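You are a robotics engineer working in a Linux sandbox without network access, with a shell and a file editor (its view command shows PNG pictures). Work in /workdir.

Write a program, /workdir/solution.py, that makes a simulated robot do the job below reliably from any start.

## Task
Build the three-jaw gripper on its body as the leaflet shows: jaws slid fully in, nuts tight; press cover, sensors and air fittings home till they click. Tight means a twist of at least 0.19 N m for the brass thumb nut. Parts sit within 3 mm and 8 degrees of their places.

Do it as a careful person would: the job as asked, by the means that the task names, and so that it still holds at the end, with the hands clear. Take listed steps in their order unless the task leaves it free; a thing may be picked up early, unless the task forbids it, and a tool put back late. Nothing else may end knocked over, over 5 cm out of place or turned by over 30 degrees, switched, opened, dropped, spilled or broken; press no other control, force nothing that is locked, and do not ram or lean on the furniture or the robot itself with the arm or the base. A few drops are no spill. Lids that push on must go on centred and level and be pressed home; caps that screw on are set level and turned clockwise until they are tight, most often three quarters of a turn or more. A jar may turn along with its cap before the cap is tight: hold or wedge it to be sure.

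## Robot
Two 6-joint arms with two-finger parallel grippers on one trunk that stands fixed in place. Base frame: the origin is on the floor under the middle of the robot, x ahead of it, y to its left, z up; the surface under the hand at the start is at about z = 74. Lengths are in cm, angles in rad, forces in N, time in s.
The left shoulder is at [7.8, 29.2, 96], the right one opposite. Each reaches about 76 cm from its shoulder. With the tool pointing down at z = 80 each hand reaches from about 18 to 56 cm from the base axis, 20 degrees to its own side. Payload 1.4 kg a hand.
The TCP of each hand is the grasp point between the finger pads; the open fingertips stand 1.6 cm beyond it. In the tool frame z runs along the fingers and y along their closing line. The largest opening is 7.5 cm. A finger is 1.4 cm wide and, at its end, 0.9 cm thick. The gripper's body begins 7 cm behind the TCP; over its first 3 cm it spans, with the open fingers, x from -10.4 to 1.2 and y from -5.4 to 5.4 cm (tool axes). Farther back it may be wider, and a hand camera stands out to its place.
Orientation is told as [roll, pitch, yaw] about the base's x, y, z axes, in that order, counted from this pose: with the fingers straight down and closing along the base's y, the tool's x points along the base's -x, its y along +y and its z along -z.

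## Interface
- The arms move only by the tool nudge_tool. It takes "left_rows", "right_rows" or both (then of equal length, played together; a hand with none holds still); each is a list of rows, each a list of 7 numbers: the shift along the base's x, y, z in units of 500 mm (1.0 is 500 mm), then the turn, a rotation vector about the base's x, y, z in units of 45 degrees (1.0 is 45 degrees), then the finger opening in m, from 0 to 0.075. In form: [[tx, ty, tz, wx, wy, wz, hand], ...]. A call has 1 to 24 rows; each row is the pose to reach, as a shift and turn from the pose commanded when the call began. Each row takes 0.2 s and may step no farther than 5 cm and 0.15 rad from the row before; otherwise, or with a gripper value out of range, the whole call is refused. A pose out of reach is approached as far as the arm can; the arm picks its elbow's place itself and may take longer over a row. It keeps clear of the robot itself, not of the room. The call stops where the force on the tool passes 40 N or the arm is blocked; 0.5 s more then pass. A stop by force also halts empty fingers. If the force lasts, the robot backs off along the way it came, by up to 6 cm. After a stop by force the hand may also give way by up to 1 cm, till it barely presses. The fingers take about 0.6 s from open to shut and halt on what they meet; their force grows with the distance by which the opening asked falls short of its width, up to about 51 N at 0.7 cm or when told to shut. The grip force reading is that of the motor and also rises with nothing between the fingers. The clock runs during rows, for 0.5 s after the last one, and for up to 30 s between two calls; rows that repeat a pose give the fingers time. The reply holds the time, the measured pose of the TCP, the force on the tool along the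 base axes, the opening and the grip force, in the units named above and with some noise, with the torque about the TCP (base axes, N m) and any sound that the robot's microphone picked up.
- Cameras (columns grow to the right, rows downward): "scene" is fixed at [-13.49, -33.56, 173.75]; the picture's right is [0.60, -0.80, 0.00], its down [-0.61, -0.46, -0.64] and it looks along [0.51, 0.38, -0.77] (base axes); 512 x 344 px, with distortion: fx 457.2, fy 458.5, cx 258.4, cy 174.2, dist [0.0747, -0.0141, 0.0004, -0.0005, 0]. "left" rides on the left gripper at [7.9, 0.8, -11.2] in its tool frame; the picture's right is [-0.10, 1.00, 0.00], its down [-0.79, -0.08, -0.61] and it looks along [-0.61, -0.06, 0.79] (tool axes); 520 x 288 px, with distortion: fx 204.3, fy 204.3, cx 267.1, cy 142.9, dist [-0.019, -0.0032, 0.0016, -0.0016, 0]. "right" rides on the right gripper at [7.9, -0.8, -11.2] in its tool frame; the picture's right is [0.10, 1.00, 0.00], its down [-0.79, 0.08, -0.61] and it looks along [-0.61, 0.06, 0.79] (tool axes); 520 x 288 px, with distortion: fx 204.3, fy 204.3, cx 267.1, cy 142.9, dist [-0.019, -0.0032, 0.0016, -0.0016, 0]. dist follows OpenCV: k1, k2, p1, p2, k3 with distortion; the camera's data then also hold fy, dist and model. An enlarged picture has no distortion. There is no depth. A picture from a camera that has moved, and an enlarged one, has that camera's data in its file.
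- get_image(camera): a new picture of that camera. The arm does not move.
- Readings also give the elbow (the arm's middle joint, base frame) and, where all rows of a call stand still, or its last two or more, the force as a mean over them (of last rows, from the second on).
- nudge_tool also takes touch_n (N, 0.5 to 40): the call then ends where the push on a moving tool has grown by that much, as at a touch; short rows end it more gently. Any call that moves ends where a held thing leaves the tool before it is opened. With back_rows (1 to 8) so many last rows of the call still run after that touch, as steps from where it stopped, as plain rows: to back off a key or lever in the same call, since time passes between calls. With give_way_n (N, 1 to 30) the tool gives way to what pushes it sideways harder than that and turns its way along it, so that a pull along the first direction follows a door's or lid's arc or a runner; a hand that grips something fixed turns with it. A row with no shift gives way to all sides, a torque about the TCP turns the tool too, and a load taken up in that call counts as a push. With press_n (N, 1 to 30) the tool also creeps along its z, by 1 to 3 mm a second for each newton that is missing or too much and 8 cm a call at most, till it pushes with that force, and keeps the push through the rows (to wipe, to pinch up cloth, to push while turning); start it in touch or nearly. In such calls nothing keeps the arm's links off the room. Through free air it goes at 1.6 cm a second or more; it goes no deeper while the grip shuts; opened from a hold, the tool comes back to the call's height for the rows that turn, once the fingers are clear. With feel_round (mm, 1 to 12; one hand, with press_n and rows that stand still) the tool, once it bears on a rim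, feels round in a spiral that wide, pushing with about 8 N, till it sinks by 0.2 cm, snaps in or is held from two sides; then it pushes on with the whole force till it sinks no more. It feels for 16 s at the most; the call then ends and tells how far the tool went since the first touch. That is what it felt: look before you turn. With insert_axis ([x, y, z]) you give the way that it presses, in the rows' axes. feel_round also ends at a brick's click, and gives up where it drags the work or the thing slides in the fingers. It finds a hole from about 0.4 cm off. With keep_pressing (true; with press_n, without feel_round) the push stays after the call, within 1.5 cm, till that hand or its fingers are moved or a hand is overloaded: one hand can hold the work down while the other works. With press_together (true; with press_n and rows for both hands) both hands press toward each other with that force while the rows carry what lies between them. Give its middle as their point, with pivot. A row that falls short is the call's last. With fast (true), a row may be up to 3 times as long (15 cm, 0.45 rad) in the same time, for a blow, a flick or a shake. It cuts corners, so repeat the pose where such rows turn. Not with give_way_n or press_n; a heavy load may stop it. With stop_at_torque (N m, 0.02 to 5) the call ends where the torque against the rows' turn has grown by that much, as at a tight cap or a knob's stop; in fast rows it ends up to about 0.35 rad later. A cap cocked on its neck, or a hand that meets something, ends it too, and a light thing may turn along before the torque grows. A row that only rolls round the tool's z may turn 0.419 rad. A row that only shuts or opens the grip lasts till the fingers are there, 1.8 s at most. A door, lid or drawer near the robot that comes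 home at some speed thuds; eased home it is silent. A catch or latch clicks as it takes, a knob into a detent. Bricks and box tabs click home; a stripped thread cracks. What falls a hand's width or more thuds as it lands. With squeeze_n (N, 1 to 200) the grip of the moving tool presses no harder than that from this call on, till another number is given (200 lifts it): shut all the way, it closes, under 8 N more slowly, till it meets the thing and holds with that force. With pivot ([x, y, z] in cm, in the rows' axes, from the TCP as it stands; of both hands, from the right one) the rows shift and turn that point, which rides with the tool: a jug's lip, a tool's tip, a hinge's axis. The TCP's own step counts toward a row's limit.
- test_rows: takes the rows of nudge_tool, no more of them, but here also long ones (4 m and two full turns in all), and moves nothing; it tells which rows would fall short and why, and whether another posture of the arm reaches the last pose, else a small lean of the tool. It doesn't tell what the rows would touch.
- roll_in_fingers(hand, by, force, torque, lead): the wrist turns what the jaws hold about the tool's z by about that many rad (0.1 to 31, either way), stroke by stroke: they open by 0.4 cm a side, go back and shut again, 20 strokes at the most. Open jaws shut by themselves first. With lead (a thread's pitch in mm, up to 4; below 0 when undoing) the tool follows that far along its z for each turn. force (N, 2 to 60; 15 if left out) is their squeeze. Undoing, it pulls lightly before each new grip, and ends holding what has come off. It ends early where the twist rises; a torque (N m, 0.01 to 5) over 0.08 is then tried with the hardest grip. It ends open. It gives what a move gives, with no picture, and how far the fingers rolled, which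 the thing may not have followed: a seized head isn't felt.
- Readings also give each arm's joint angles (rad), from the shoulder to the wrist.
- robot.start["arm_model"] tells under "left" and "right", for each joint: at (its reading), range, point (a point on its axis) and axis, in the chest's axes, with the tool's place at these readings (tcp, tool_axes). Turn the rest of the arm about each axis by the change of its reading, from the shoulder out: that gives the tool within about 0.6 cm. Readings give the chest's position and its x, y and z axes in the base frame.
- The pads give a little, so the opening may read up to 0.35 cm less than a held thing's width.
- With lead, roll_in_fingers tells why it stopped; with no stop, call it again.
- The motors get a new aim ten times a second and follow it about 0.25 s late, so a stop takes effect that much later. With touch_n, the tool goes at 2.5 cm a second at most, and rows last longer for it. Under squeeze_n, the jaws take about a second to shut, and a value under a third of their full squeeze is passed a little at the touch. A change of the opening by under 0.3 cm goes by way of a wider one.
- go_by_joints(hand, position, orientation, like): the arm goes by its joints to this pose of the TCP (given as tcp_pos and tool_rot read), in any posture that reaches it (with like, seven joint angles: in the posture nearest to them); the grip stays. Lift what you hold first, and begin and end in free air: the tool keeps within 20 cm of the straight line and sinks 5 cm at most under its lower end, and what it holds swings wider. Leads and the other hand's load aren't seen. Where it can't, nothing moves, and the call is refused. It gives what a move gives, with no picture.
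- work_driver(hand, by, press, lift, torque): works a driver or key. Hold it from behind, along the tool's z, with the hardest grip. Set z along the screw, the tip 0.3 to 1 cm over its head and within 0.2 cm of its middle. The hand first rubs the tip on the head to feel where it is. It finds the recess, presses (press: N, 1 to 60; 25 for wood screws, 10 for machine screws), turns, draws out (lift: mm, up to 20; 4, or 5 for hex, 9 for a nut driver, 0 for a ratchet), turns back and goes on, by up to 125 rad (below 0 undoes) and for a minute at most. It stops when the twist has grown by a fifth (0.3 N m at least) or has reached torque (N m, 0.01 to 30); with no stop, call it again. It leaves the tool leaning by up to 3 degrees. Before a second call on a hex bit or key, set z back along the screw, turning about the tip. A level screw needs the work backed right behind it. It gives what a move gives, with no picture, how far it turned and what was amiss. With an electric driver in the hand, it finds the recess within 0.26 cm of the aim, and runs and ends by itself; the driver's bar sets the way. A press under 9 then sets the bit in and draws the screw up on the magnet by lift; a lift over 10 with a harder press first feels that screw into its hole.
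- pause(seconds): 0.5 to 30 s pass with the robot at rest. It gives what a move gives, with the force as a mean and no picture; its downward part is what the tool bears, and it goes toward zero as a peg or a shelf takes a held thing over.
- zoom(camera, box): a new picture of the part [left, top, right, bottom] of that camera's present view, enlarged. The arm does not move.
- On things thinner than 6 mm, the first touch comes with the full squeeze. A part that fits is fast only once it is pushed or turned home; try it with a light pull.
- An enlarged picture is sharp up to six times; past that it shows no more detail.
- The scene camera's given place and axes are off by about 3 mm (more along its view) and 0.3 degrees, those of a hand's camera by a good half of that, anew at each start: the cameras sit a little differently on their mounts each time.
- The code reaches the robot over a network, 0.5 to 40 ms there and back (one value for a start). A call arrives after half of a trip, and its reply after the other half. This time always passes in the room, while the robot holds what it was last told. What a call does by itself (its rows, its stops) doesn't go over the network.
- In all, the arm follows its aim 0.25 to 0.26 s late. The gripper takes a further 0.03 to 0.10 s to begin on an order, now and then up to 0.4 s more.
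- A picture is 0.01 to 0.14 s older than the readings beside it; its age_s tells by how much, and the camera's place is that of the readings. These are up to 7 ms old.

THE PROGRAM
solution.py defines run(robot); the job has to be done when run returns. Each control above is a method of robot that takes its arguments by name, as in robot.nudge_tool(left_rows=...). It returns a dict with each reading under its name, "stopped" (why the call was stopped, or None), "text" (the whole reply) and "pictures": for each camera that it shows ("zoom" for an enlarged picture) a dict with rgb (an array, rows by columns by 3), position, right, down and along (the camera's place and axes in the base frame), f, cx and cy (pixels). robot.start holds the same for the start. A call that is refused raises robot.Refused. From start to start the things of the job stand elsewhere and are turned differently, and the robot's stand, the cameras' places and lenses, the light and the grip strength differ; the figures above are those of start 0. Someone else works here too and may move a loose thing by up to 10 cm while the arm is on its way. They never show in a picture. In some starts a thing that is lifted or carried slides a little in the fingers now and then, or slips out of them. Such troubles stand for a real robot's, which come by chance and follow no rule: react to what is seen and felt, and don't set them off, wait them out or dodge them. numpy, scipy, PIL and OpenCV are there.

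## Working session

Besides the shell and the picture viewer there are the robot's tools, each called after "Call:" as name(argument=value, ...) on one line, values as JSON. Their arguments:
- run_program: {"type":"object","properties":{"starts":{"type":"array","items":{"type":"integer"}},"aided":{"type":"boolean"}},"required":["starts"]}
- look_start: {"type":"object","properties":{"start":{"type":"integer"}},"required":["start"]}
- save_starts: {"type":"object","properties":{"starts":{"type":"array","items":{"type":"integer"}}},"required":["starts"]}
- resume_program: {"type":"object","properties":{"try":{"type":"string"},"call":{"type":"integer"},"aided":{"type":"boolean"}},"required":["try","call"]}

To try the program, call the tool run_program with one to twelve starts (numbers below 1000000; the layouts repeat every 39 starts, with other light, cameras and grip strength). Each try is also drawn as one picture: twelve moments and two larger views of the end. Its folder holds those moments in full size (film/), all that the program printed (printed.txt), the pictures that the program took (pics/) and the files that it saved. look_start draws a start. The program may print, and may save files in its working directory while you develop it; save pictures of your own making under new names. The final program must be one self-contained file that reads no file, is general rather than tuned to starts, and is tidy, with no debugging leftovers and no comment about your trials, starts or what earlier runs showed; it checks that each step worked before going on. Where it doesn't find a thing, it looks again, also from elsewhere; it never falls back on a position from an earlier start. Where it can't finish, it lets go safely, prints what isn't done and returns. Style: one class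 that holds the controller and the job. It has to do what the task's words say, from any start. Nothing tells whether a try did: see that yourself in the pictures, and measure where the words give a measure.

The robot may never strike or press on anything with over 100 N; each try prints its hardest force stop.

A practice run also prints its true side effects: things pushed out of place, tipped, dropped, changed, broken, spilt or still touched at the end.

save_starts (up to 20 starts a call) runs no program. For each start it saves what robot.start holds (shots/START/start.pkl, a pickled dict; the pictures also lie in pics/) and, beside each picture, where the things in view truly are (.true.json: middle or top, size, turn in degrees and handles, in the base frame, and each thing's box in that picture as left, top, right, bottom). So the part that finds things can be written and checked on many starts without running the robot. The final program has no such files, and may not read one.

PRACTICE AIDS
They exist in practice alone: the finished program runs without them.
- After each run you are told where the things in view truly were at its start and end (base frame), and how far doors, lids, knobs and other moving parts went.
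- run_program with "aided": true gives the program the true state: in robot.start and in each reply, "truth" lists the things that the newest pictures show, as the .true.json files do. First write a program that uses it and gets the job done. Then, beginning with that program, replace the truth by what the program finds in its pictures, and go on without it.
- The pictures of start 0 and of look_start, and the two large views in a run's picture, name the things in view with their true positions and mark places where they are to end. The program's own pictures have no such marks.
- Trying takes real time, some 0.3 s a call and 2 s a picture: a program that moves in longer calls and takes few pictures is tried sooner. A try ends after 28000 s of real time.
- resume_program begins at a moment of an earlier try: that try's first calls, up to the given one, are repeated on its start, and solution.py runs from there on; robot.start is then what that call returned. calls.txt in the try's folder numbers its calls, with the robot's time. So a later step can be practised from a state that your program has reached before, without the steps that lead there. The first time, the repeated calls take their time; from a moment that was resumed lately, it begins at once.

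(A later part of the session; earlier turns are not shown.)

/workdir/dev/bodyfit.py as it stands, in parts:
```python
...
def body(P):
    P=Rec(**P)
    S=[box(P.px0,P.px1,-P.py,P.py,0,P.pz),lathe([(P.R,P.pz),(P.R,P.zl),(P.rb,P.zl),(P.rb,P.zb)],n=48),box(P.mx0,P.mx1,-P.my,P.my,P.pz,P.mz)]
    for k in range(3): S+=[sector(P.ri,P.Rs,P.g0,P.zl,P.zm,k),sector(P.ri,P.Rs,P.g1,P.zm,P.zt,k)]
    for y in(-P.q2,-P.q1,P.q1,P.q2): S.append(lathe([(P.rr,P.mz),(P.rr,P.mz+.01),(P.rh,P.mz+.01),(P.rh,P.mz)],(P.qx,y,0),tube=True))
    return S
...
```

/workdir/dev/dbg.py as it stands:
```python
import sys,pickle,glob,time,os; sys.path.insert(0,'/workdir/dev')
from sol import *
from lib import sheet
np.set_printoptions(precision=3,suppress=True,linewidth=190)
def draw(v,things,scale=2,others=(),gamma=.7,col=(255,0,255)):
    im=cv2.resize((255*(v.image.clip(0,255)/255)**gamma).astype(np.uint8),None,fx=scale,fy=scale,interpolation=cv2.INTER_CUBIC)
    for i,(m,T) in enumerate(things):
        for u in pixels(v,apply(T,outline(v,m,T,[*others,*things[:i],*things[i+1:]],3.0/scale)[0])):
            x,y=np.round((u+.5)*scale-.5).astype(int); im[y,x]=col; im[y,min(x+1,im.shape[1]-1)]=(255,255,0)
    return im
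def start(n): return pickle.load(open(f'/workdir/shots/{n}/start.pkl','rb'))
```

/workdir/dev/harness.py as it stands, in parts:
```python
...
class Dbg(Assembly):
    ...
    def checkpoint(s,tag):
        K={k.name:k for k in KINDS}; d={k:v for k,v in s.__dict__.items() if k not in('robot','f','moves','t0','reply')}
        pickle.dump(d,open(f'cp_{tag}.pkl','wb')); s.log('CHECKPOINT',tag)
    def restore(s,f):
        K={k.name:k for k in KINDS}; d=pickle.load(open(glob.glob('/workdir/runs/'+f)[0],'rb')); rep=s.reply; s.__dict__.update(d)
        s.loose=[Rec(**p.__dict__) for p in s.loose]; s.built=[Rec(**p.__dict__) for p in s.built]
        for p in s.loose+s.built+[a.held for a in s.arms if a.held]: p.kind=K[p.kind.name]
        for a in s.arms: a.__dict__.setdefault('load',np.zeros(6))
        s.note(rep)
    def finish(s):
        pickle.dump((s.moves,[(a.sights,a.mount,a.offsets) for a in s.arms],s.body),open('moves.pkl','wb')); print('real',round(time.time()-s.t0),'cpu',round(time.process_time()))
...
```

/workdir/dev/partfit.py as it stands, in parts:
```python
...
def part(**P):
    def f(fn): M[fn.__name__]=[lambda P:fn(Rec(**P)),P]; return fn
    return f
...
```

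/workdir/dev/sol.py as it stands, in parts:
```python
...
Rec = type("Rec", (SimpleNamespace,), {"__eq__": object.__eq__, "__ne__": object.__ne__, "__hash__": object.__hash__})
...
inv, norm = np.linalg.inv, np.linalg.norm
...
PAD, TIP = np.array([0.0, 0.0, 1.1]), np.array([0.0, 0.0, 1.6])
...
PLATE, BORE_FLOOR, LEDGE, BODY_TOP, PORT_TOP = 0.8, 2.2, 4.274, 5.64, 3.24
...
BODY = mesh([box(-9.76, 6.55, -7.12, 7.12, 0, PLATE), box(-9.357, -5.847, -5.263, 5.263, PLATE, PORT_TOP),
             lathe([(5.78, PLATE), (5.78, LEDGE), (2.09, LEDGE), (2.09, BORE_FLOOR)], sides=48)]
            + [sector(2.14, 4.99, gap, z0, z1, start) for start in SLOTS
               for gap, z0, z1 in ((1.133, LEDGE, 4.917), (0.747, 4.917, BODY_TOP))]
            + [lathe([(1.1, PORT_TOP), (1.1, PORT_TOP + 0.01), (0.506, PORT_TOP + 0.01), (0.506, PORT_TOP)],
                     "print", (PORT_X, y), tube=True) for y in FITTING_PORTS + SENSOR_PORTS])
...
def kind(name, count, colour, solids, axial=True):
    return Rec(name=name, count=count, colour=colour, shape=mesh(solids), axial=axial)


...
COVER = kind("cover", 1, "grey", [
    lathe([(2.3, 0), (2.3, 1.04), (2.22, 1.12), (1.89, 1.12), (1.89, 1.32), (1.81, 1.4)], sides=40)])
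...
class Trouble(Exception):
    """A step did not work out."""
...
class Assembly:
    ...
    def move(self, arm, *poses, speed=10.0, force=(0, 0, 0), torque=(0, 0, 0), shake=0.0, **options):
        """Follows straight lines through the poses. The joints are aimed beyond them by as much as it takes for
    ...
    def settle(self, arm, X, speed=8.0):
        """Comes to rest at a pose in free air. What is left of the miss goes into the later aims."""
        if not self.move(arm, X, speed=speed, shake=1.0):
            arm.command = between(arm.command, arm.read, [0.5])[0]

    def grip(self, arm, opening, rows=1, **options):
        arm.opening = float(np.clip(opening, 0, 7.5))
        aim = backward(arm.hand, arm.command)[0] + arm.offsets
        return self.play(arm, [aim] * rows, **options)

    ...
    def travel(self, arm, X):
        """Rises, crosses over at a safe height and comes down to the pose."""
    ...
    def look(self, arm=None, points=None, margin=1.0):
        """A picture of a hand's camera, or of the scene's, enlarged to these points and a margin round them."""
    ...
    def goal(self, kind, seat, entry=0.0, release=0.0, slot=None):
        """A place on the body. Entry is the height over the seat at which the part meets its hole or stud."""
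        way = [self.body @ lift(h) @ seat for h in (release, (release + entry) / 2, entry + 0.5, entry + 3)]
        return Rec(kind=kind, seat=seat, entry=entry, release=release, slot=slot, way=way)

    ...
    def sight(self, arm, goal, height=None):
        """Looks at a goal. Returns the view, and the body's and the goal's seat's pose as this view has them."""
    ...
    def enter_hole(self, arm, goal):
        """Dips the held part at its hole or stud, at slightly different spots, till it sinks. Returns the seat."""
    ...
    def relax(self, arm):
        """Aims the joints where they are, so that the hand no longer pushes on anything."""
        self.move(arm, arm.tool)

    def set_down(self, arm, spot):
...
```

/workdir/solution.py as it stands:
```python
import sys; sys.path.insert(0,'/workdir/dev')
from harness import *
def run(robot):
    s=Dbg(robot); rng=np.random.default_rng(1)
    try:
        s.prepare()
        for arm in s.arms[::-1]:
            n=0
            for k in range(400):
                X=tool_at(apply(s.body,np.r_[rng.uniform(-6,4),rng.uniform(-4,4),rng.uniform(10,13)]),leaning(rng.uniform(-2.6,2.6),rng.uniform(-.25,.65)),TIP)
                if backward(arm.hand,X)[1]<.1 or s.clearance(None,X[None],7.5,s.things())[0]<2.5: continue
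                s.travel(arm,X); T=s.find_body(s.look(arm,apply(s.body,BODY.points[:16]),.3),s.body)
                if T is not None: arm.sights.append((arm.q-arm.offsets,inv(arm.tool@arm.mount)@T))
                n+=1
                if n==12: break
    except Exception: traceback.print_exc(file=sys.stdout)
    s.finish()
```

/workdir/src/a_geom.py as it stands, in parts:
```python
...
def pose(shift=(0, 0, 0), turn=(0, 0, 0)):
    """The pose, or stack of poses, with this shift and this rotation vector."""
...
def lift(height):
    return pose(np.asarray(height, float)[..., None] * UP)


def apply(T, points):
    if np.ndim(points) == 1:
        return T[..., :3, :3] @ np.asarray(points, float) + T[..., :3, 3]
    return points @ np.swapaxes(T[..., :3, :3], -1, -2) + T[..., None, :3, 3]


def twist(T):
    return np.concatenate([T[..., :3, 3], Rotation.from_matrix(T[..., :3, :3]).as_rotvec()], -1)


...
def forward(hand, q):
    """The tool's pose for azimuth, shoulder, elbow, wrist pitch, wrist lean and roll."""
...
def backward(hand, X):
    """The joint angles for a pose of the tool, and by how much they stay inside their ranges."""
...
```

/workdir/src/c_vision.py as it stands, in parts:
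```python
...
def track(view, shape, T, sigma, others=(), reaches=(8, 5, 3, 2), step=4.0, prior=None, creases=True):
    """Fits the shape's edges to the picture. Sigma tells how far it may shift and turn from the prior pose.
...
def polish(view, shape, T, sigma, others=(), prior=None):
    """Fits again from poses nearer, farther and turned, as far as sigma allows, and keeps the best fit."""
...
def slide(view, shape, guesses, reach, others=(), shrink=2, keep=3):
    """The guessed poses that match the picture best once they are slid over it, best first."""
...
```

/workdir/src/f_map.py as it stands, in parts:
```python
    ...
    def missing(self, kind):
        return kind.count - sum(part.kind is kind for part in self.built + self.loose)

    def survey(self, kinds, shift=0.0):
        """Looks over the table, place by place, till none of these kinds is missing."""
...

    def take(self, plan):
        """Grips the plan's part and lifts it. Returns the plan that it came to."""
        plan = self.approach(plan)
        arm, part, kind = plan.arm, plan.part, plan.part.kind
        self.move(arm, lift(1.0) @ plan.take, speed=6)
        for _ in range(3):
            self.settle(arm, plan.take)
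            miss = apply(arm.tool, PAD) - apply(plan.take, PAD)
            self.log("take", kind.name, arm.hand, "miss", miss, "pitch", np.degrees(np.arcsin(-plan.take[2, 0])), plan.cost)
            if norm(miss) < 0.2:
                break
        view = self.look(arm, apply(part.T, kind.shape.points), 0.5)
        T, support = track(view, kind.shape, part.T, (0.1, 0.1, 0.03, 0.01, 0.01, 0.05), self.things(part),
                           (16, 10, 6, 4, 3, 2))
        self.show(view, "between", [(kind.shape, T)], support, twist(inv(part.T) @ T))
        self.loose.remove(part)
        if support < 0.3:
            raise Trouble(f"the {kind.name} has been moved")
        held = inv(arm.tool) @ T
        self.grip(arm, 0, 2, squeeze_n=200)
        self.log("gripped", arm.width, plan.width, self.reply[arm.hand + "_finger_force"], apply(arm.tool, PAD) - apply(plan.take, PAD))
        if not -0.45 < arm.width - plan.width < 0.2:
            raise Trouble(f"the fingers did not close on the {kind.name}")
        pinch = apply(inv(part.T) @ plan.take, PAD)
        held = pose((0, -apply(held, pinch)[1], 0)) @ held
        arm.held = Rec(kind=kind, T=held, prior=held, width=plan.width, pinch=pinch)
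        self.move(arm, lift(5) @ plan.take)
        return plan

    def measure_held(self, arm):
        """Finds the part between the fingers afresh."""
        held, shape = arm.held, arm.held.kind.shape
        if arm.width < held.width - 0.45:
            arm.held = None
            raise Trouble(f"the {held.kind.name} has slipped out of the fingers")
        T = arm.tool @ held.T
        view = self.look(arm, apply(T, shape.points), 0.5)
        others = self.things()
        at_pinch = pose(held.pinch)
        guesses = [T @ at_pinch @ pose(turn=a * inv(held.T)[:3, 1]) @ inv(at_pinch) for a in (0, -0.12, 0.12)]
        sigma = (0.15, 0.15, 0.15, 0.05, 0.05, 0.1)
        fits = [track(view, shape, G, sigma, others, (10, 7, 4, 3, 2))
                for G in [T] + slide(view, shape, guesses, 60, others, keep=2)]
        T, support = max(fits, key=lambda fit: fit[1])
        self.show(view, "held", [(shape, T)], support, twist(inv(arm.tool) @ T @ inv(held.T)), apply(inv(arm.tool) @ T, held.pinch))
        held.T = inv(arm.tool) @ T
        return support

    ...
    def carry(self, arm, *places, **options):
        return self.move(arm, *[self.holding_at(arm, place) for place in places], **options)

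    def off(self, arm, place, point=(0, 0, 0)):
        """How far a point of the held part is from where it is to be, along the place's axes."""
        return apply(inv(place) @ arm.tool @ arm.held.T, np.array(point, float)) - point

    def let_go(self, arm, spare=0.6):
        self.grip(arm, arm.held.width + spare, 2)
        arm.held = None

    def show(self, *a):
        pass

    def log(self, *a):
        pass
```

```bash
cd /workdir && cat dev/harness.py dev/build.py dev/lg.sh dev/v.py; cat runs/021_start12/solution.py; tail -5 runs/021_start12/calls.txt
```

```text
import sys; sys.path.insert(0,'/workdir/dev')
from dbg import *
import sol,traceback
class Counting:
    def __init__(s,r): s._r=r; s.n=0; s.start=r.start; s.Refused=r.Refused
    def __getattr__(s,k):
        f=getattr(s._r,k)
        def g(**kw):
            s.n+=1; r=f(**kw); s.last=(k,kw); return r
        return g
class Dbg(Assembly):
    def __init__(s,robot):
        os.makedirs('v',exist_ok=True); s.k=0; s.f=open('log.txt','w',buffering=1); s.moves=[]; s.t0=time.time(); c=Counting(robot); c.start={**c.start,'pictures':c.start['pictures'] if len(c.start.get('pictures',{}))==3 else start(0)['pictures']}; super().__init__(c)
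    def log(s,*a): print(f"[{s.robot.n} {s.reply.get('t',0):.0f}s]",*[np.round(x,3) if isinstance(x,(np.ndarray,float)) else x for x in a],file=s.f)
    def show(s,view,tag,things,*a):
        things=[t for t in things if t[1] is not None]; s.k+=1; name=f'v/{s.k:03d}_{tag}'
        cv2.imwrite(name+'.jpg',draw(view,things,1.0 if 0 else 2)[...,::-1],[1,88]); s.log(name,*a)
        d=dict(view.__dict__); d['image']=cv2.imencode('.png',view.image.astype(np.uint8))[1]; d['covers']=[(-2*m.points[0,1],T) for m,T in view.covers[:1]]
        pickle.dump((d,[T for _,T in things],dict(body=s.body,leaflet=s.leaflet,built=[(p.kind.name,p.T) for p in s.built])),open(name+'.pkl','wb'))
    def play(s,arm,joints,**kw):
        q0=arm.q; r=super().play(arm,joints,**kw); s.moves.append((arm.hand,q0,np.array(joints),arm.q,arm.force,arm.torque,r))
        if r: s.log('STOP',r,'')
        odd=[l for l in s.reply['text'].splitlines() if not l.startswith(('t:','left','right','chest','stopped'))]
        if odd: s.log('SOUND',odd,[k for k in s.reply if not k.startswith(('left','right','chest'))])
        return r
    def checkpoint(s,tag):
        K={k.name:k for k in KINDS}; d={k:v for k,v in s.__dict__.items() if k not in('robot','f','moves','t0','reply')}
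        pickle.dump(d,open(f'cp_{tag}.pkl','wb')); s.log('CHECKPOINT',tag)
    def restore(s,f):
        K={k.name:k for k in KINDS}; d=pickle.load(open(glob.glob('/workdir/runs/'+f)[0],'rb')); rep=s.reply; s.__dict__.update(d)
        s.loose=[Rec(**p.__dict__) for p in s.loose]; s.built=[Rec(**p.__dict__) for p in s.built]
        for p in s.loose+s.built+[a.held for a in s.arms if a.held]: p.kind=K[p.kind.name]
        for a in s.arms: a.__dict__.setdefault('load',np.zeros(6))
        s.note(rep)
    def finish(s):
        pickle.dump((s.moves,[(a.sights,a.mount,a.offsets) for a in s.arms],s.body),open('moves.pkl','wb')); print('real',round(time.time()-s.t0),'cpu',round(time.process_time()))
def loadview(f):
    d,Ts,w=pickle.load(open(f,'rb')); d['image']=cv2.imdecode(d['image'],1).astype(np.float32); d['covers']=[(fingers(round(x,2)),T) for x,T in d['covers']]; return Rec(**d),Ts,Rec(**w)
import glob
def build():
    s=''.join(open(f).read() for f in sorted(glob.glob('/workdir/src/*.py'))); open('/workdir/dev/sol.py','w').write(s); return s
if __name__=='__main__': print(len(build().splitlines()),'lines')
#!/bin/bash
# lg.sh run [from-line]
cut -c1-${W:-170} /workdir/runs/$1/log.txt | sed 's/np.float64//g; s/^\[\([0-9]*\) [0-9]*s\]/\1/; s/v\///' | grep -v -e _scan -e 'inspect \[\]' | tail -n +${2:-1}
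import sys,glob,cv2,numpy as np; sys.path.insert(0,'/workdir/dev')
from lib import sheet
# v.py cols scale pattern...
fs=[f for p in sys.argv[3:] for f in sorted(glob.glob('/workdir/runs/'+p)) if f[-3:] in('jpg','png')]; ims=[]
for f in fs:
    im=cv2.imread(f)[...,::-1].copy(); im=cv2.resize(im,(1040,int(1040*im.shape[0]/im.shape[1]))); cv2.putText(im,f.split('/')[3][4:].replace('start','s')+' '+f.split('/')[-1][:-4],(8,36),0,1.2,(0,255,255),3); ims.append(im)
sheet(ims,int(sys.argv[1]),'/workdir/tmp/m.png',float(sys.argv[2])); print(len(ims))
import sys; sys.path.insert(0,'/workdir/dev')
from harness import *
def fetch(s,kind,goals):
    for _ in range(5):
        if s.missing(kind)>0 and not any(p.kind is kind for p in s.loose): s.survey([kind],3.)
        plan=s.plan([p for p in s.loose if p.kind is kind],goals); s.log('plan',plan and (plan.cost,plan.arm.hand,plan.goal.way[0][:3,3]))
        try: plan=s.take(plan)
        except Trouble as e: s.log('TROUBLE',e); continue
        arm=plan.arm; s.travel(arm,plan.goal.way[-1]@inv(plan.goal.way[0])@plan.put)
        if plan.goal.seat is not None: return arm,plan.goal
        s.set_down(arm,plan.goal)
def done(s,arm,g):
    s.move(arm,lift(5)@arm.tool); v,B,seat=s.sight(arm,g,2)
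    T,sup=track(v,g.kind.shape,seat,(.2,.2,.2,.03,.03,.05),[(BODY,B)]+[(p.kind.shape,B@p.goal.seat) for p in s.built],(14,10,6,4,3,2)); s.show(v,'done',[(g.kind.shape,T)],sup,twist(inv(B@g.seat)@T))
    s.built.append(Rec(kind=g.kind,T=s.body@g.seat,goal=g))
def run(robot):
    s=Dbg(robot); s.restore('015_start12/cp_b.pkl')
    s.built=[Rec(kind=k,T=s.body@lift(z),goal=s.goal(k,lift(z))) for k,z in((RING,2.2),(PISTON,3.4))]
    try:
        goals=[s.goal(JAW,about(2,a)@pose((3.84,0,LEDGE)),slot=k) for k,a in enumerate(SLOTS)]
        for g in goals: g.way=[s.body@g.seat@pose((x,0,h)) for x,h in((0,0),(2,0),(4,0),(4,3))]
        for _ in range(3):
            arm,g=fetch(s,JAW,goals); s.slide_jaw(arm,g); done(s,arm,g); goals.remove(g)
        s.checkpoint('c')
        arm,g=fetch(s,COVER,[s.goal(COVER,lift(BODY_TOP),1.16)])
        seat=s.enter_hole(arm,g)
        for f in (0,3,6,10,15,20,25):
            s.carry(arm,seat@lift(max(0,s.off(arm,seat)[2]-.3)),force=(0,0,-f),speed=2); s.log(f,s.off(arm,seat),arm.force)
        s.measure_held(arm); s.relax(arm); s.let_go(arm); done(s,arm,g); s.checkpoint('d')
    except Exception: traceback.print_exc(file=sys.stdout)
    s.finish()
278 406.6 s zoom
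279 407.3 s zoom
280 413.8 s nudge_tool
281 413.9 s get_image
282 414.8 s zoom
```

View /workdir/start0/pics/000_scene.png

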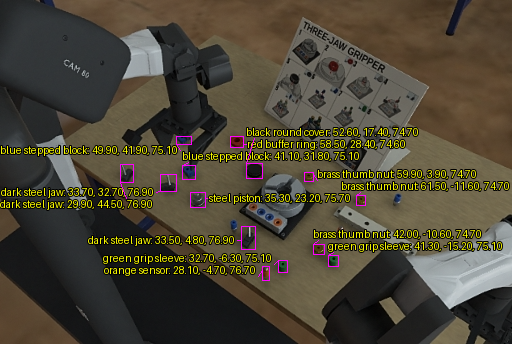

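```bash
cd /workdir && dev/lg.sh 021_start12 | tail -75; sed -n 248,256p runs/021_start12/calls.txt; cat dev/dbg.py; ls tmp | head -80
```

```text
0 plan ((0.5825371996607748), 'right', array([41.348, -3.211, 78.274]))
4 096_inspect [('jaw', 0, 0.43)]
7 take jaw right miss [ 0.035 -0.187 -0.157] pitch 12.383 0.584
8 take jaw right miss [-0.056  0.05  -0.01 ] pitch 12.383 0.584
9 097_between 0.566 [-0.03   0.054  0.005  0.003  0.002  0.014]
10 gripped 0.47 0.6 54.6 [-0.045  0.05  -0.01 ]
13 098_held 0.487 [-0.007  0.008 -0.054  0.007  0.007  0.009] [0.043 0.001 1.02 ]
14 099_body 0.581 [-0.006  0.079 -0.057 -0.005  0.007  0.011]
16 100_held 0.469 [ 0.01  -0.004 -0.02  -0.002 -0.     0.001] [ 0.053 -0.002  1.   ]
17 101_body 0.622 [-0.199  0.076 -0.082 -0.004  0.003  0.009]
18 land [ 0.015 -0.172 -0.195]
19 land [ 0.031  0.036 -0.237]
21 push [ 0.869 -0.104 -0.147] [0.002 0.027 0.01 ] [ 7.223 -3.279 -1.541]
22 push [-0.2   -0.139 -0.071] [-0.005  0.01   0.002] [ 3.446 -0.235 -2.418]
24 eased [-0.148 -0.154 -0.091]
27 102_body 0.583 [-0.125  0.173  0.022  0.002  0.     0.006]
27 103_done 0.537 [ 0.066  0.048 -0.035  0.01   0.008  0.006]
27 plan ((0.6300466416314766), 'left', array([41.326,  3.44 , 78.274]))
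33 107_inspect [('jaw', 0, 0.62)]
36 take jaw left miss [ 0.307 -0.254  0.05 ] pitch 11.611 0.639
37 take jaw left miss [ 0.112 -0.135 -0.009] pitch 11.611 0.639
38 108_between 0.743 [ 0.072 -0.059  0.019 -0.004 -0.002  0.004]
39 gripped 0.46 0.6 55.0 [ 0.093 -0.106 -0.009]
42 109_held 0.748 [ 0.019  0.018 -0.067 -0.002  0.004 -0.   ] [0.264 0.02  0.951]
43 110_body 0.73 [-0.106  0.058 -0.095  0.003  0.007 -0.005]
45 111_held 0.716 [-0.019 -0.002  0.025  0.001  0.004  0.001] [0.249 0.017 0.976]
46 112_body 0.765 [-0.111  0.089 -0.086  0.002  0.008 -0.004]
47 land [ 0.082 -0.046 -0.213]
49 push [ 1.292  0.075 -0.169] [-0.003  0.021 -0.01 ] [ 8.044  2.148 -2.462]
50 push [-0.133  0.13  -0.095] [ 0.005  0.007 -0.006] [ 9.25   2.035 -1.869]
51 push [-0.207  0.121 -0.047] [ 0.005  0.01  -0.005] [ 1.456 -0.273 -1.107]
53 eased [-0.108  0.17  -0.104]
56 113_body 0.747 [0.043 0.176 0.041 0.001 0.005 0.003]
56 114_done 0.773 [ 0.006  0.018 -0.118 -0.007  0.012  0.003]
56 plan ((4.136989190621345), 'left', array([44.  , 19.36, 74.  ]))
59 116_inspect [('jaw', 0, 0.34)]
62 take jaw left miss [-0.015 -0.104 -0.025] pitch 30.465 0.922
63 117_between 0.331 [ 0.052  0.105 -0.001 -0.001 -0.005  0.06 ]
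64 gripped 0.45 0.6 55.2 [ 0.014 -0.054 -0.055]
67 118_held 0.72 [ 0.145  0.004 -0.055 -0.02   0.006 -0.012] [0.201 0.025 0.987]
72 plan ((0.8203707792435707), 'left', array([47.097,  0.133, 78.274]))
76 121_inspect [('jaw', 0, 0.5)]
79 take jaw left miss [0.084 0.096 0.177] pitch 24.179 0.822
80 take jaw left miss [0.016 0.038 0.002] pitch 24.179 0.822
81 122_between 0.668 [ 0.179 -0.06  -0.012  0.006  0.004  0.001]
82 gripped 0.43 0.6 55.2 [0.049 0.025 0.011]
85 123_held 0.717 [-0.091  0.043  0.025  0.023 -0.019 -0.012] [-0.316  0.018  1.228]
86 124_body 0.787 [ 0.112 -0.028  0.096 -0.002 -0.01   0.   ]
88 125_held 0.706 [ 0.008 -0.012  0.084 -0.013 -0.018  0.001] [-0.33   0.022  1.306]
89 126_body 0.817 [ 0.102  0.095 -0.006  0.004 -0.004  0.001]
90 land [ 0.034 -0.072  0.15 ]
92 push [ 2.463 -0.163  0.371] [-0.004 -0.017  0.006] [ 8.185 -3.337 -0.22 ]
93 push [ 0.988 -0.152  0.406] [ 0.002 -0.003 -0.003] [ 2.894 -0.318 -1.211]
94 push [-0.362 -0.085  0.45 ] [ 0.007  0.006 -0.004] [ 4.287 -3.715  0.797]
95 push [-0.577 -0.072  0.368] [ 0.003  0.017 -0.005] [-1.287  2.309  0.796]
97 eased [-0.479  0.026  0.49 ]
100 127_body 0.75 [ 0.157  0.157  0.096 -0.006 -0.014  0.005]
100 128_done 0.709 [-0.12   0.02   0.067  0.002  0.019 -0.006]
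100 CHECKPOINT c
100 plan ((1.231679659504196), 'left', array([43.257,  0.12 , 79.64 ]))
103 TROUBLE the cover is not recognised from close by
107 132_inspect [('cover', 0, 0.51)]
107 plan ((1.1989507745667503), 'left', array([43.257,  0.12 , 79.64 ]))
110 TROUBLE the cover is not recognised from close by
114 137_inspect [('cover', 0, 0.53)]
114 plan ((1.2019342850119021), 'left', array([43.257,  0.12 , 79.64 ]))
117 TROUBLE the cover is not recognised from close by
121 142_inspect [('cover', 0, 0.52)]
121 plan ((1.2006986169267213), 'left', array([43.257,  0.12 , 79.64 ]))
124 TROUBLE the cover is not recognised from close by
128 147_inspect [('cover', 0, 0.52)]
128 plan ((1.2044021323097658), 'left', array([43.257,  0.12 , 79.64 ]))
131 TROUBLE the cover is not recognised from close by
248 350.0 s nudge_tool
249 351.1 s nudge_tool
250 352.2 s nudge_tool
251 352.3 s zoom
252 359.0 s nudge_tool
253 359.0 s get_image
254 359.6 s zoom
255 364.4 s nudge_tool
256 364.4 s get_image
import sys,pickle,glob,time,os; sys.path.insert(0,'/workdir/dev')
from sol import *
from lib import sheet
np.set_printoptions(precision=3,suppress=True,linewidth=190)
def draw(v,things,scale=2,others=(),gamma=.7,col=(255,0,255)):
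    im=cv2.resize((255*(v.image.clip(0,255)/255)**gamma).astype(np.uint8),None,fx=scale,fy=scale,interpolation=cv2.INTER_CUBIC)
    for i,(m,T) in enumerate(things):
        for u in pixels(v,apply(T,outline(v,m,T,[*others,*things[:i],*things[i+1:]],3.0/scale)[0])):
            x,y=np.round((u+.5)*scale-.5).astype(int); im[y,x]=col; im[y,min(x+1,im.shape[1]-1)]=(255,255,0)
    return im
def start(n): return pickle.load(open(f'/workdir/shots/{n}/start.pkl','rb'))
bodies.pkl
body.pkl
m.png
m1.png
s0.png
```

```bash
cd /workdir && python3 - <<'E'
import re
p='src/f_map.py'; s=open(p).read()
old=s[s.index("        self.move(arm, lift(1.0) @ plan.take, speed=6)\n"):s.index("        self.grip(arm, 0, 2, squeeze_n=200)")]
new='''        self.move(arm, lift(1.5) @ plan.take, speed=6)
        seen = self.refit(arm, part, 0.3)
        plan.take = pose(apply(seen, kind.shape.middle) - apply(part.T, kind.shape.middle)) @ plan.take
        part.T = seen
        for _ in range(3):
            self.settle(arm, plan.take)
            miss = apply(arm.tool, PAD) - apply(plan.take, PAD)
            self.log("take", kind.name, arm.hand, "miss", miss, "pitch", np.degrees(np.arcsin(-plan.take[2, 0])), plan.cost)
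            if norm(miss) < 0.2:
                break
        held = self.refit(arm, part, 0.1)
        held = inv(arm.tool) @ held
        self.loose.remove(part)
'''
s=s.replace(old,new)
s=s.replace('''    def take(self, plan):''','''    def refit(self, arm, part, slack):
        """The pose of a loose part as the hand's camera now has it. A part that is gone is struck off the list."""
        shape, things = part.kind.shape, self.things(part)
        view = self.look(arm, apply(part.T, shape.points), 0.5)
        sigma = np.r_[[slack] * 3, np.abs(part.T[:3, :3].T @ (0.015, 0.015, 0.05))]
        fits = [track(view, shape, T, sigma, things, (10, 6, 4, 3, 2), prior=part.T)
                for T in [part.T] + slide(view, shape, [part.T], 50, things)]
        T, support = polish(view, shape, max(fits, key=lambda fit: fit[1])[0], sigma, things, part.T)
        self.show(view, "between", [(shape, T)], support, T[:3, 3] - part.T[:3, 3], twist(inv(part.T) @ T)[3:])
        if support < 0.3:
            self.loose.remove(part)
            raise Trouble(f"the {part.kind.name} has been moved")
        return T

    def take(self, plan):''')
s=s.replace('''        T, support = max(fits, key=lambda fit: fit[1])
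        self.show(view, "held"''','''        T, support = polish(view, shape, max(fits, key=lambda fit: fit[1])[0], np.array(sigma) * (2, 2, 2, 1, 1, 1), others)
        self.show(view, "held"''')
open(p,'w').write(s)
p='dev/harness.py'; s=open(p).read()
s=s.replace("        for a in s.arms: a.__dict__","        for p in s.built:\n            if hasattr(p,'goal'): p.goal=Rec(**p.goal.__dict__); p.goal.kind=p.kind\n        for a in s.arms: a.__dict__")
open(p,'w').write(s)
E
cat > dev/drv.py <<'E'
from harness import *
def fetch(s,kind,goals):
    for _ in range(5):
        if s.missing(kind)>0 and not any(p.kind is kind for p in s.loose): s.survey([kind],3.)
        plan=s.plan([p for p in s.loose if p.kind is kind],goals); s.log('plan',plan and (plan.cost,plan.arm.hand,plan.goal.way[0][:3,3]))
        try: plan=s.take(plan)
        except Trouble as e: s.log('TROUBLE',e); continue
        arm=plan.arm; s.travel(arm,plan.goal.way[-1]@inv(plan.goal.way[0])@plan.put)
        if plan.goal.seat is not None: return arm,plan.goal
        s.set_down(arm,plan.goal)
def done(s,arm,g):
    s.move(arm,lift(5)@arm.tool); v,B,seat=s.sight(arm,g,2)
    T,sup=track(v,g.kind.shape,seat,(.2,.2,.2,.03,.03,.05),[(BODY,B)]+[(p.kind.shape,B@p.goal.seat) for p in s.built],(14,10,6,4,3,2)); s.show(v,'done',[(g.kind.shape,T)],sup,twist(inv(B@g.seat)@T))
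    s.built.append(Rec(kind=g.kind,T=s.body@g.seat,goal=g))
E
cat > solution.py <<'E'
import sys; sys.path.insert(0,'/workdir/dev')
from drv import *
def run(robot):
    s=Dbg(robot); s.restore('021_start12/cp_c.pkl')
    try:
        arm,g=fetch(s,COVER,[s.goal(COVER,lift(BODY_TOP),1.16)])
        seat=s.enter_hole(arm,g)
        for f in (0,3,6,10,15,20,25):
            s.carry(arm,seat@lift(max(0,s.off(arm,seat)[2]-.3)),force=(0,0,-f),speed=2); s.log(f,s.off(arm,seat),arm.force)
        s.measure_held(arm); s.relax(arm); s.let_go(arm); done(s,arm,g); s.checkpoint('d')
    except Exception: traceback.print_exc(file=sys.stdout)
    s.finish()
E
python3 dev/build.py
```

```text
1281 lines
```

Call:
resume_program(try="021_start12", call=251)

```text
start 12: the program ran to its end; ended at 466 s after 73 calls; force stops 0; side effects: none; picture: runs/023_start12/film.png
truly, at the start (base frame, cm): red buffer ring middle [35.5, 21.6, 74.6], turned 115.0 degrees; steel piston middle [38.9, 12.9, 75.7], turned 12.0 degrees; dark steel jaw middle [26.2, 7.2, 76.9], turned -152.0 degrees; blue stepped block middle [48.8, 32.1, 75.1], turned 33.0 degrees; green grip sleeve middle [42.3, -34.7, 75.1], turned 52.0 degrees; dark steel jaw middle [35.0, 47.5, 76.9], turned -175.0 degrees; blue stepped block middle [53.6, 12.6, 75.1], turned -51.0 degrees; green grip sleeve middle [63.9, -35.9, 75.1], turned 7.0 degrees; dark steel jaw middle [55.4, -0.7, 76.9], turned 147.0 degrees; blue stepped block middle [33.1, 34.1, 75.1], turned -12.0 degrees; green grip sleeve middle [54.5, -11.6, 75.1], turned -166.0 degrees; black round cover middle [23.5, -5.1, 74.7], turned 3.0 degrees; brass thumb nut middle [29.7, -36.6, 74.7], turned 12.0 degrees; brass thumb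 nut middle [38.0, -14.5, 74.7], turned 146.0 degrees; brass thumb nut middle [23.5, -24.8, 74.7], turned -152.0 degrees; orange sensor middle [42.4, -15.0, 76.7], turned -63.0 degrees
truly, at the end (base frame, cm): steel piston middle [44.0, 0.0, 79.1], turned 81.0 degrees; dark steel jaw middle [42.4, -2.9, 81.1], turned -120.0 degrees; blue stepped block middle [48.8, 32.1, 75.1], turned 33.0 degrees; green grip sleeve middle [42.3, -34.7, 75.1], turned 52.0 degrees; dark steel jaw middle [42.3, 2.8, 81.1], turned 120.0 degrees; blue stepped block middle [53.6, 12.6, 75.1], turned -51.0 degrees; green grip sleeve middle [63.9, -35.9, 75.1], turned 7.0 degrees; dark steel jaw middle [50.8, 0.7, 81.1], turned 34.0 degrees; blue stepped block middle [33.1, 34.1, 75.1], turned -12.0 degrees; green grip sleeve middle [54.5, -11.6, 75.1], turned -166.0 degrees; black round cover middle [23.5, -5.1, 74.7], turned 3.0 degrees; brass thumb nut middle [29.7, -36.6, 74.7], turned 12.0 degrees; brass thumb nut middle [23.5, -24.8, 74.7], turned -152.0 degrees; orange sensor middle [42.4, -15.0, 76.7], turned -63.0 degrees; orange sensor middle [56.7, -25.8, 76.7], turned 136.0 degrees; blue air fitting middle [30.1, -7.9, 76.0], turned -22.0 degrees
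Traceback (most recent call last):
  File "solution.py", line 6, in run
    arm,g=fetch(s,COVER,[s.goal(COVER,lift(BODY_TOP),1.16)])
    ^^^^^
TypeError: cannot unpack non-iterable NoneType object
real 146 cpu 47
```

```bash
cd /workdir && cut -c1-170 runs/023_start12/log.txt | sed 's/np.float64//g' | head -70
```

```text
[0 353s] plan ((1.231679659504196), 'left', array([43.257,  0.12 , 79.64 ]))
[2 360s] v/129_scan 13
[3 360s] v/130_inspect [('cover', 0, 0.7)]
[6 365s] v/131_between 0.748 [0.106 0.104 0.02 ] [ 0.001 -0.     0.026]
[7 367s] take cover left miss [ 0.059 -0.161  3.577] pitch 30.512 1.2
[8 368s] take cover left miss [ 0.049 -0.161  3.577] pitch 30.512 1.2
[9 368s] take cover left miss [ 0.048 -0.15   3.568] pitch 30.512 1.2
[10 368s] v/132_between 0.761 [ 0.019  0.006 -0.001] [ 0.  0. -0.]
[11 370s] gripped 0.0 4.6 40.2 [ 0.069 -0.161  3.557]
[11 370s] TROUBLE the fingers did not close on the cover
[14 375s] v/133_inspect []
[15 375s] v/134_inspect []
[16 375s] v/135_inspect [('cover', 0, 0.71)]
[16 375s] v/136_scan 13
[16 375s] plan ((1.2090226939211846), 'left', array([43.257,  0.12 , 79.64 ]))
[18 384s] v/137_scan 13
[19 384s] v/138_inspect [('cover', 0, 0.71)]
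[22 390s] v/139_between 0.746 [-0.03   0.045 -0.003] [ 0.    -0.    -0.022]
[23 391s] take cover left miss [-0.001  0.475  3.709] pitch 30.529 1.216
[24 392s] take cover left miss [-0.011  0.485  3.7  ] pitch 30.529 1.216
[25 393s] take cover left miss [-0.011  0.485  3.7  ] pitch 30.529 1.216
[26 393s] v/140_between 0.759 [ 0.016 -0.001  0.013] [-0.001 -0.     0.005]
[27 395s] gripped 0.0 4.6 42.2 [-0.051  0.525  3.62 ]
[27 395s] TROUBLE the fingers did not close on the cover
[30 400s] v/141_inspect []
[31 400s] v/142_inspect [('cover', 0, 0.71)]
[31 400s] v/143_scan 13
[31 400s] plan ((1.2010486061283752), 'left', array([43.257,  0.12 , 79.64 ]))
[33 408s] v/144_scan 13
[34 408s] v/145_inspect [('cover', 0, 0.73)]
[37 413s] v/146_between 0.762 [ 0.001  0.071 -0.016] [ 0.001 -0.    -0.006]
[38 415s] take cover left miss [-0.258  0.378  3.821] pitch 30.505 1.223
[39 416s] take cover left miss [-0.258  0.378  3.811] pitch 30.505 1.223
[40 416s] take cover left miss [-0.268  0.378  3.811] pitch 30.505 1.223
[41 416s] v/147_between 0.767 [ 0.007 -0.028  0.012] [-0.001 -0.001  0.018]
[42 419s] gripped 0.0 4.6 40.3 [-0.295  0.513  3.638]
[42 419s] TROUBLE the fingers did not close on the cover
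[45 423s] v/148_inspect []
[46 423s] v/149_inspect [('cover', 0, 0.7)]
[46 423s] v/150_scan 13
[46 423s] plan ((1.2178619645405795), 'left', array([43.257,  0.12 , 79.64 ]))
[48 432s] v/151_scan 13
[49 432s] v/152_inspect [('cover', 0, 0.71)]
[52 437s] v/153_between 0.763 [-0.039  0.027 -0.07 ] [-0.001  0.001  0.028]
[53 438s] take cover left miss [-0.467  0.418  3.962] pitch 30.509 1.193
[54 439s] take cover left miss [-0.467  0.427  3.962] pitch 30.509 1.193
[55 440s] take cover left miss [-0.477  0.428  3.952] pitch 30.509 1.193
[56 440s] v/154_between 0.763 [-0.001  0.     0.003] [-0.001 -0.001 -0.001]
[57 442s] gripped 0.0 4.6 42.6 [-0.487  0.458  3.863]
[57 442s] TROUBLE the fingers did not close on the cover
[60 446s] v/155_inspect []
[61 446s] v/156_inspect []
[62 446s] v/157_inspect [('cover', 0, 0.71)]
[62 446s] v/158_scan 13
[62 446s] plan ((1.190196823124856), 'left', array([43.257,  0.12 , 79.64 ]))
[64 455s] v/159_scan 13
[65 455s] v/160_inspect [('cover', 0, 0.71)]
[68 460s] v/161_between 0.772 [ 0.035  0.028 -0.001] [-0.    -0.001  0.027]
[69 462s] take cover left miss [-0.497  0.51   3.912] pitch 30.504 1.242
[70 463s] take cover left miss [-0.507  0.511  3.902] pitch 30.504 1.242
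[71 464s] take cover left miss [-0.466  0.528  3.88 ] pitch 30.504 1.242
[72 464s] v/162_between 0.761 [0.039 0.011 0.026] [-0.     0.     0.003]
[73 466s] gripped 0.0 4.6 41.9 [-0.557  0.581  3.813]
[73 466s] TROUBLE the fingers did not close on the cover
```

View /workdir/runs/023_start12/film.png

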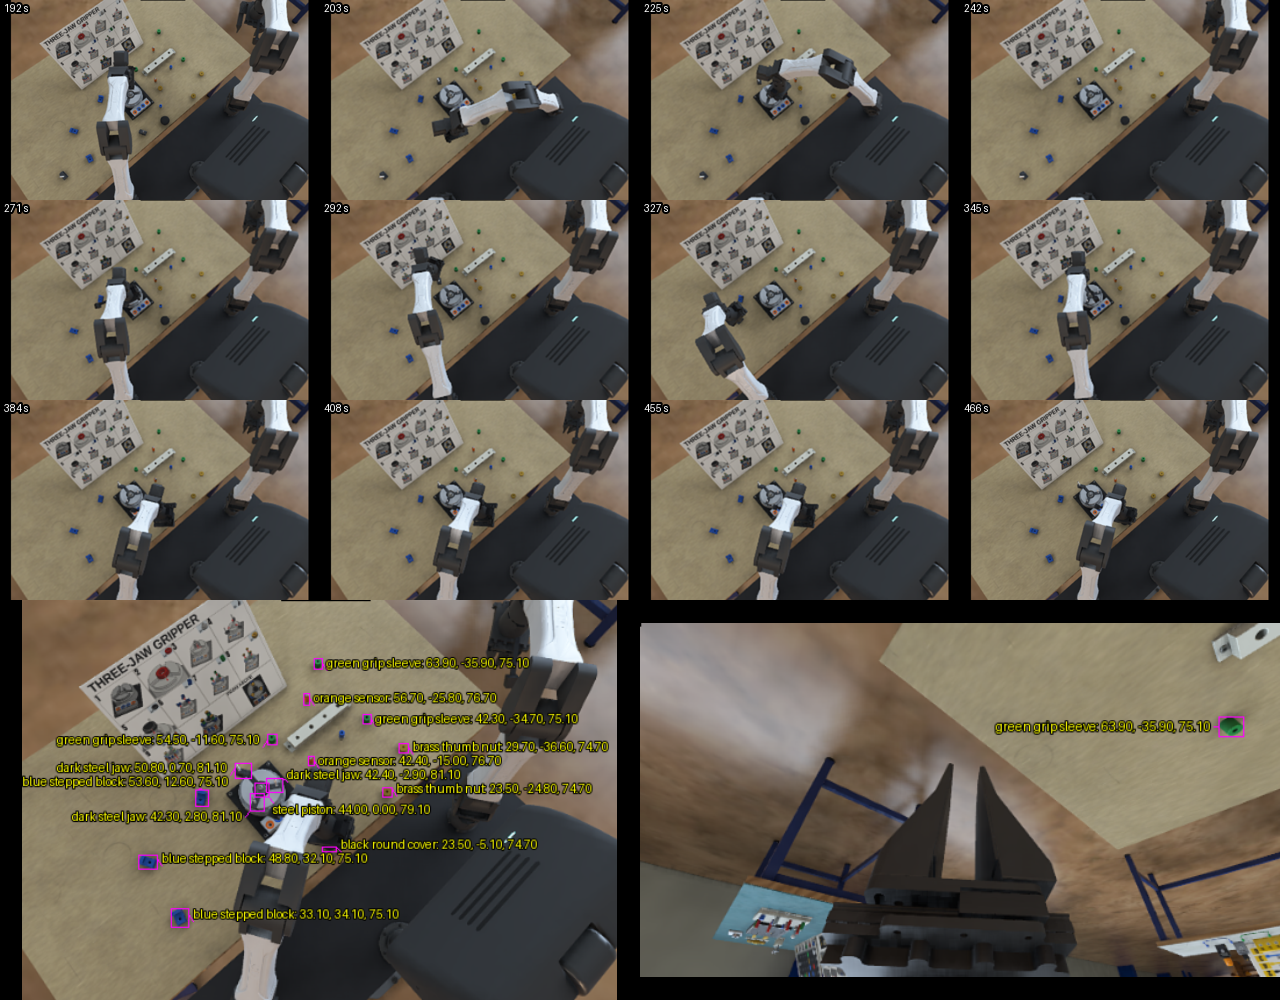

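```bash
cd /workdir && ls runs/023_start12/film runs/023_start12/pics | head -40; python3 dev/v.py 2 0.6 '021_start12/v/128*' '021_start12/v/129*' '023_start12/v/129*' '023_start12/v/137*'
```

```text
runs/023_start12/film:
00_192s.png
01_203s.png
02_225s.png
03_242s.png
04_271s.png
05_292s.png
06_327s.png
07_345s.png
08_384s.png
09_408s.png
10_455s.png
11_466s.png

runs/023_start12/pics:
291_zoom.json
291_zoom.png
293_left.json
293_left.png
294_zoom.json
294_zoom.png
298_zoom.json
298_zoom.png
302_zoom.json
302_zoom.png
305_left.json
305_left.png
306_zoom.json
306_zoom.png
307_zoom.json
307_zoom.png
308_zoom.json
308_zoom.png
311_left.json
311_left.png
312_zoom.json
312_zoom.png
315_zoom.json
315_zoom.png
319_zoom.json
4
```

View /workdir/tmp/m.png

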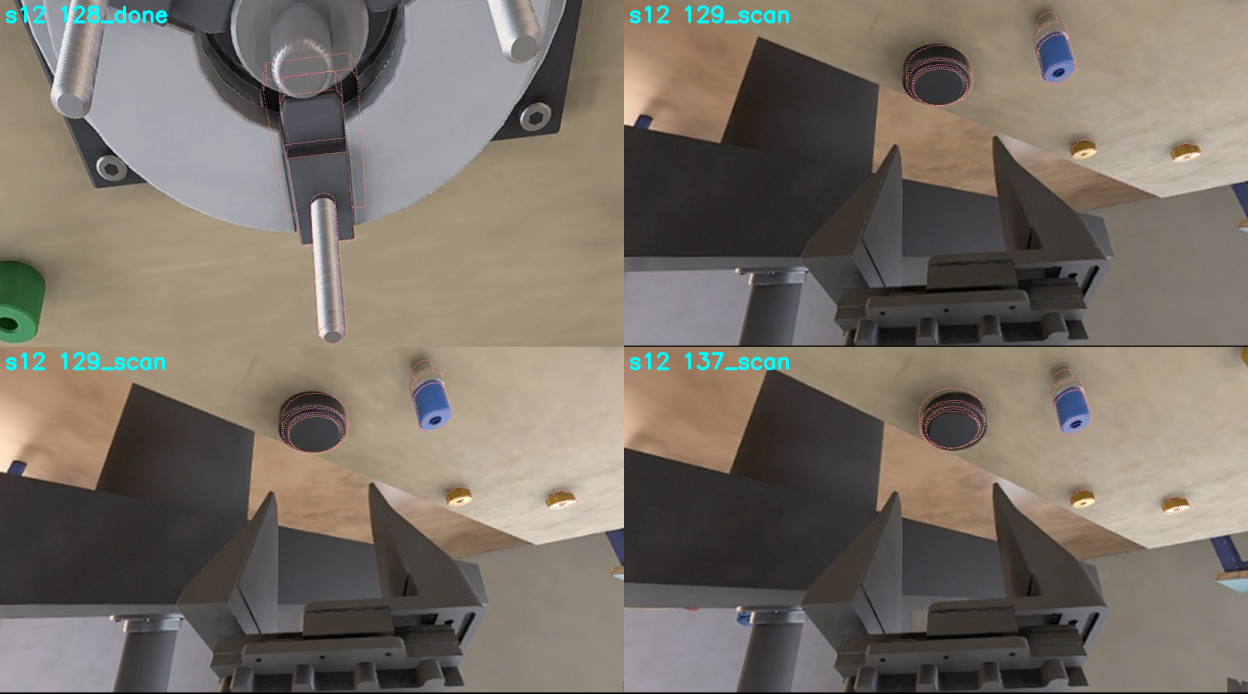

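```bash
cd /workdir && python3 - <<'E'
import cv2,numpy as np,glob
fs=['runs/023_start12/film/07_345s.png','runs/023_start12/film/08_384s.png','runs/023_start12/film/09_408s.png','runs/023_start12/film/11_466s.png']+sorted(glob.glob('runs/021_start12/film/*'))[-4:]
ims=[]
for f in fs:
    im=cv2.imread(f); print(f,im.shape); h,w=im.shape[:2]
    ims.append(cv2.resize(im[int(h*.3):int(h*.7),int(w*.25):int(w*.55)],(330,300),interpolation=cv2.INTER_CUBIC))
cv2.imwrite('tmp/m.png',np.vstack([np.hstack(ims[:4]),np.hstack(ims[4:])]))
E
sed -n 250,256p runs/023_start12/calls.txt; cat runs/021_start12/printed.txt | tail
```

```text
runs/023_start12/film/07_345s.png (400, 640, 3)
runs/023_start12/film/08_384s.png (400, 640, 3)
runs/023_start12/film/09_408s.png (400, 640, 3)
runs/023_start12/film/11_466s.png (400, 640, 3)
runs/021_start12/film/08_345s.png (400, 640, 3)
runs/021_start12/film/09_364s.png (400, 640, 3)
runs/021_start12/film/10_407s.png (400, 640, 3)
runs/021_start12/film/11_415s.png (400, 640, 3)
250 353.1 s nudge_tool
251 353.2 s zoom
252 359.8 s nudge_tool
253 359.8 s get_image
254 360.5 s zoom
255 364.3 s nudge_tool
256 365.3 s nudge_tool
Traceback (most recent call last):
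  File "solution.py", line 25, in run
    arm,g=fetch(s,COVER,[s.goal(COVER,lift(BODY_TOP),1.16)])
    ^^^^^
TypeError: cannot unpack non-iterable NoneType object
real 297 cpu 53
```

View /workdir/tmp/m.png

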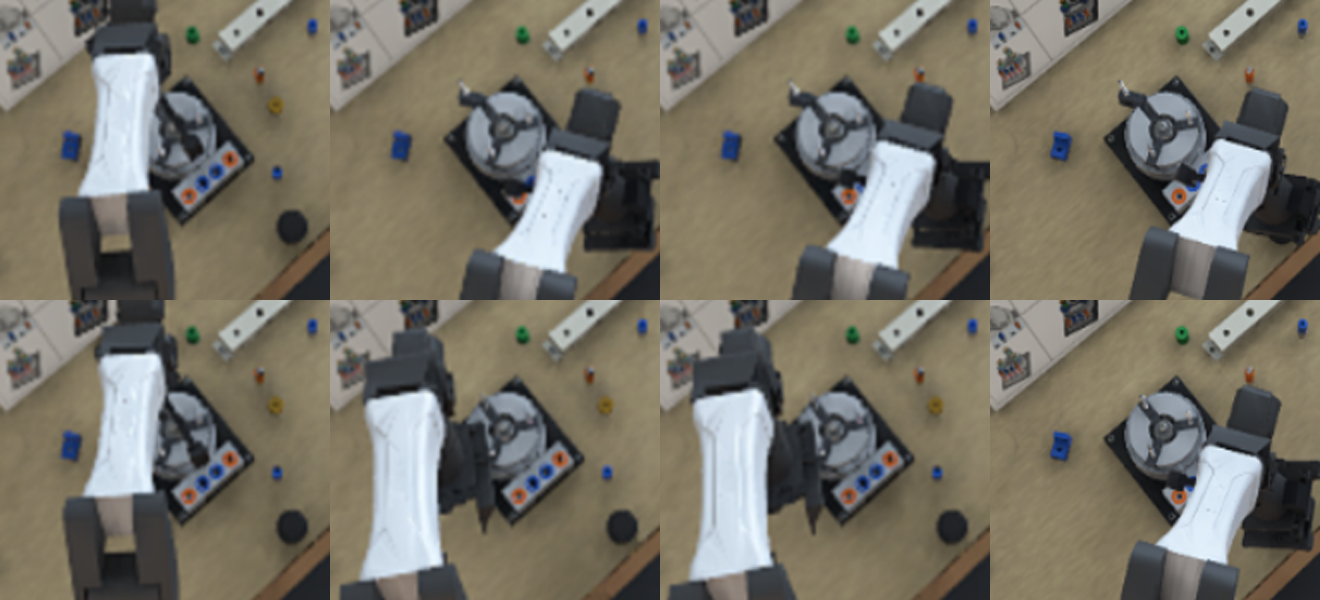

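```bash
cd /workdir && cat > solution.py <<'E'
import sys; sys.path.insert(0,'/workdir/dev')
from drv import *
def rows_to(arm,X):
    X=forward(arm.hand,backward(arm.hand,X)[0]-arm.offsets)
    return np.r_[(X[:3,3]-arm.command[:3,3])/50,twist(X@inv(arm.command))[3:]/(np.pi/4),arm.opening/100].tolist()
def run(robot):
    s=Dbg(robot); s.restore('021_start12/cp_c.pkl')
    try:
        arm=s.arms[0]; v=s.look(arm); s.show(v,'now',[])
        plan=s.plan([p for p in s.loose if p.kind is COVER],[s.goal(COVER,lift(BODY_TOP),1.16)])
        s.travel(arm,lift(5)@plan.take); v=s.look(None,apply(s.body,BODY.points[:16])); s.show(v,'scene',[])
        print(plan.take, arm.tool, arm.read)
        r=robot.test_rows(left_rows=[rows_to(arm,lift(h)@plan.take) for h in (5,4,3,2,1,0)]); print({k:v for k,v in r.items()})
        s.move(arm,plan.take); print(s.reply['text'])
        s.move(arm,lift(5)@plan.take)
        for dx in (0,1,2,3,4,6):
            r=robot.test_rows(left_rows=[rows_to(arm,pose((dx,0,h))@plan.take) for h in (5,3,0)]); print(dx,r['text'][:300])
    except Exception: traceback.print_exc(file=sys.stdout)
    s.finish()
E
```

```text
(no output)
```

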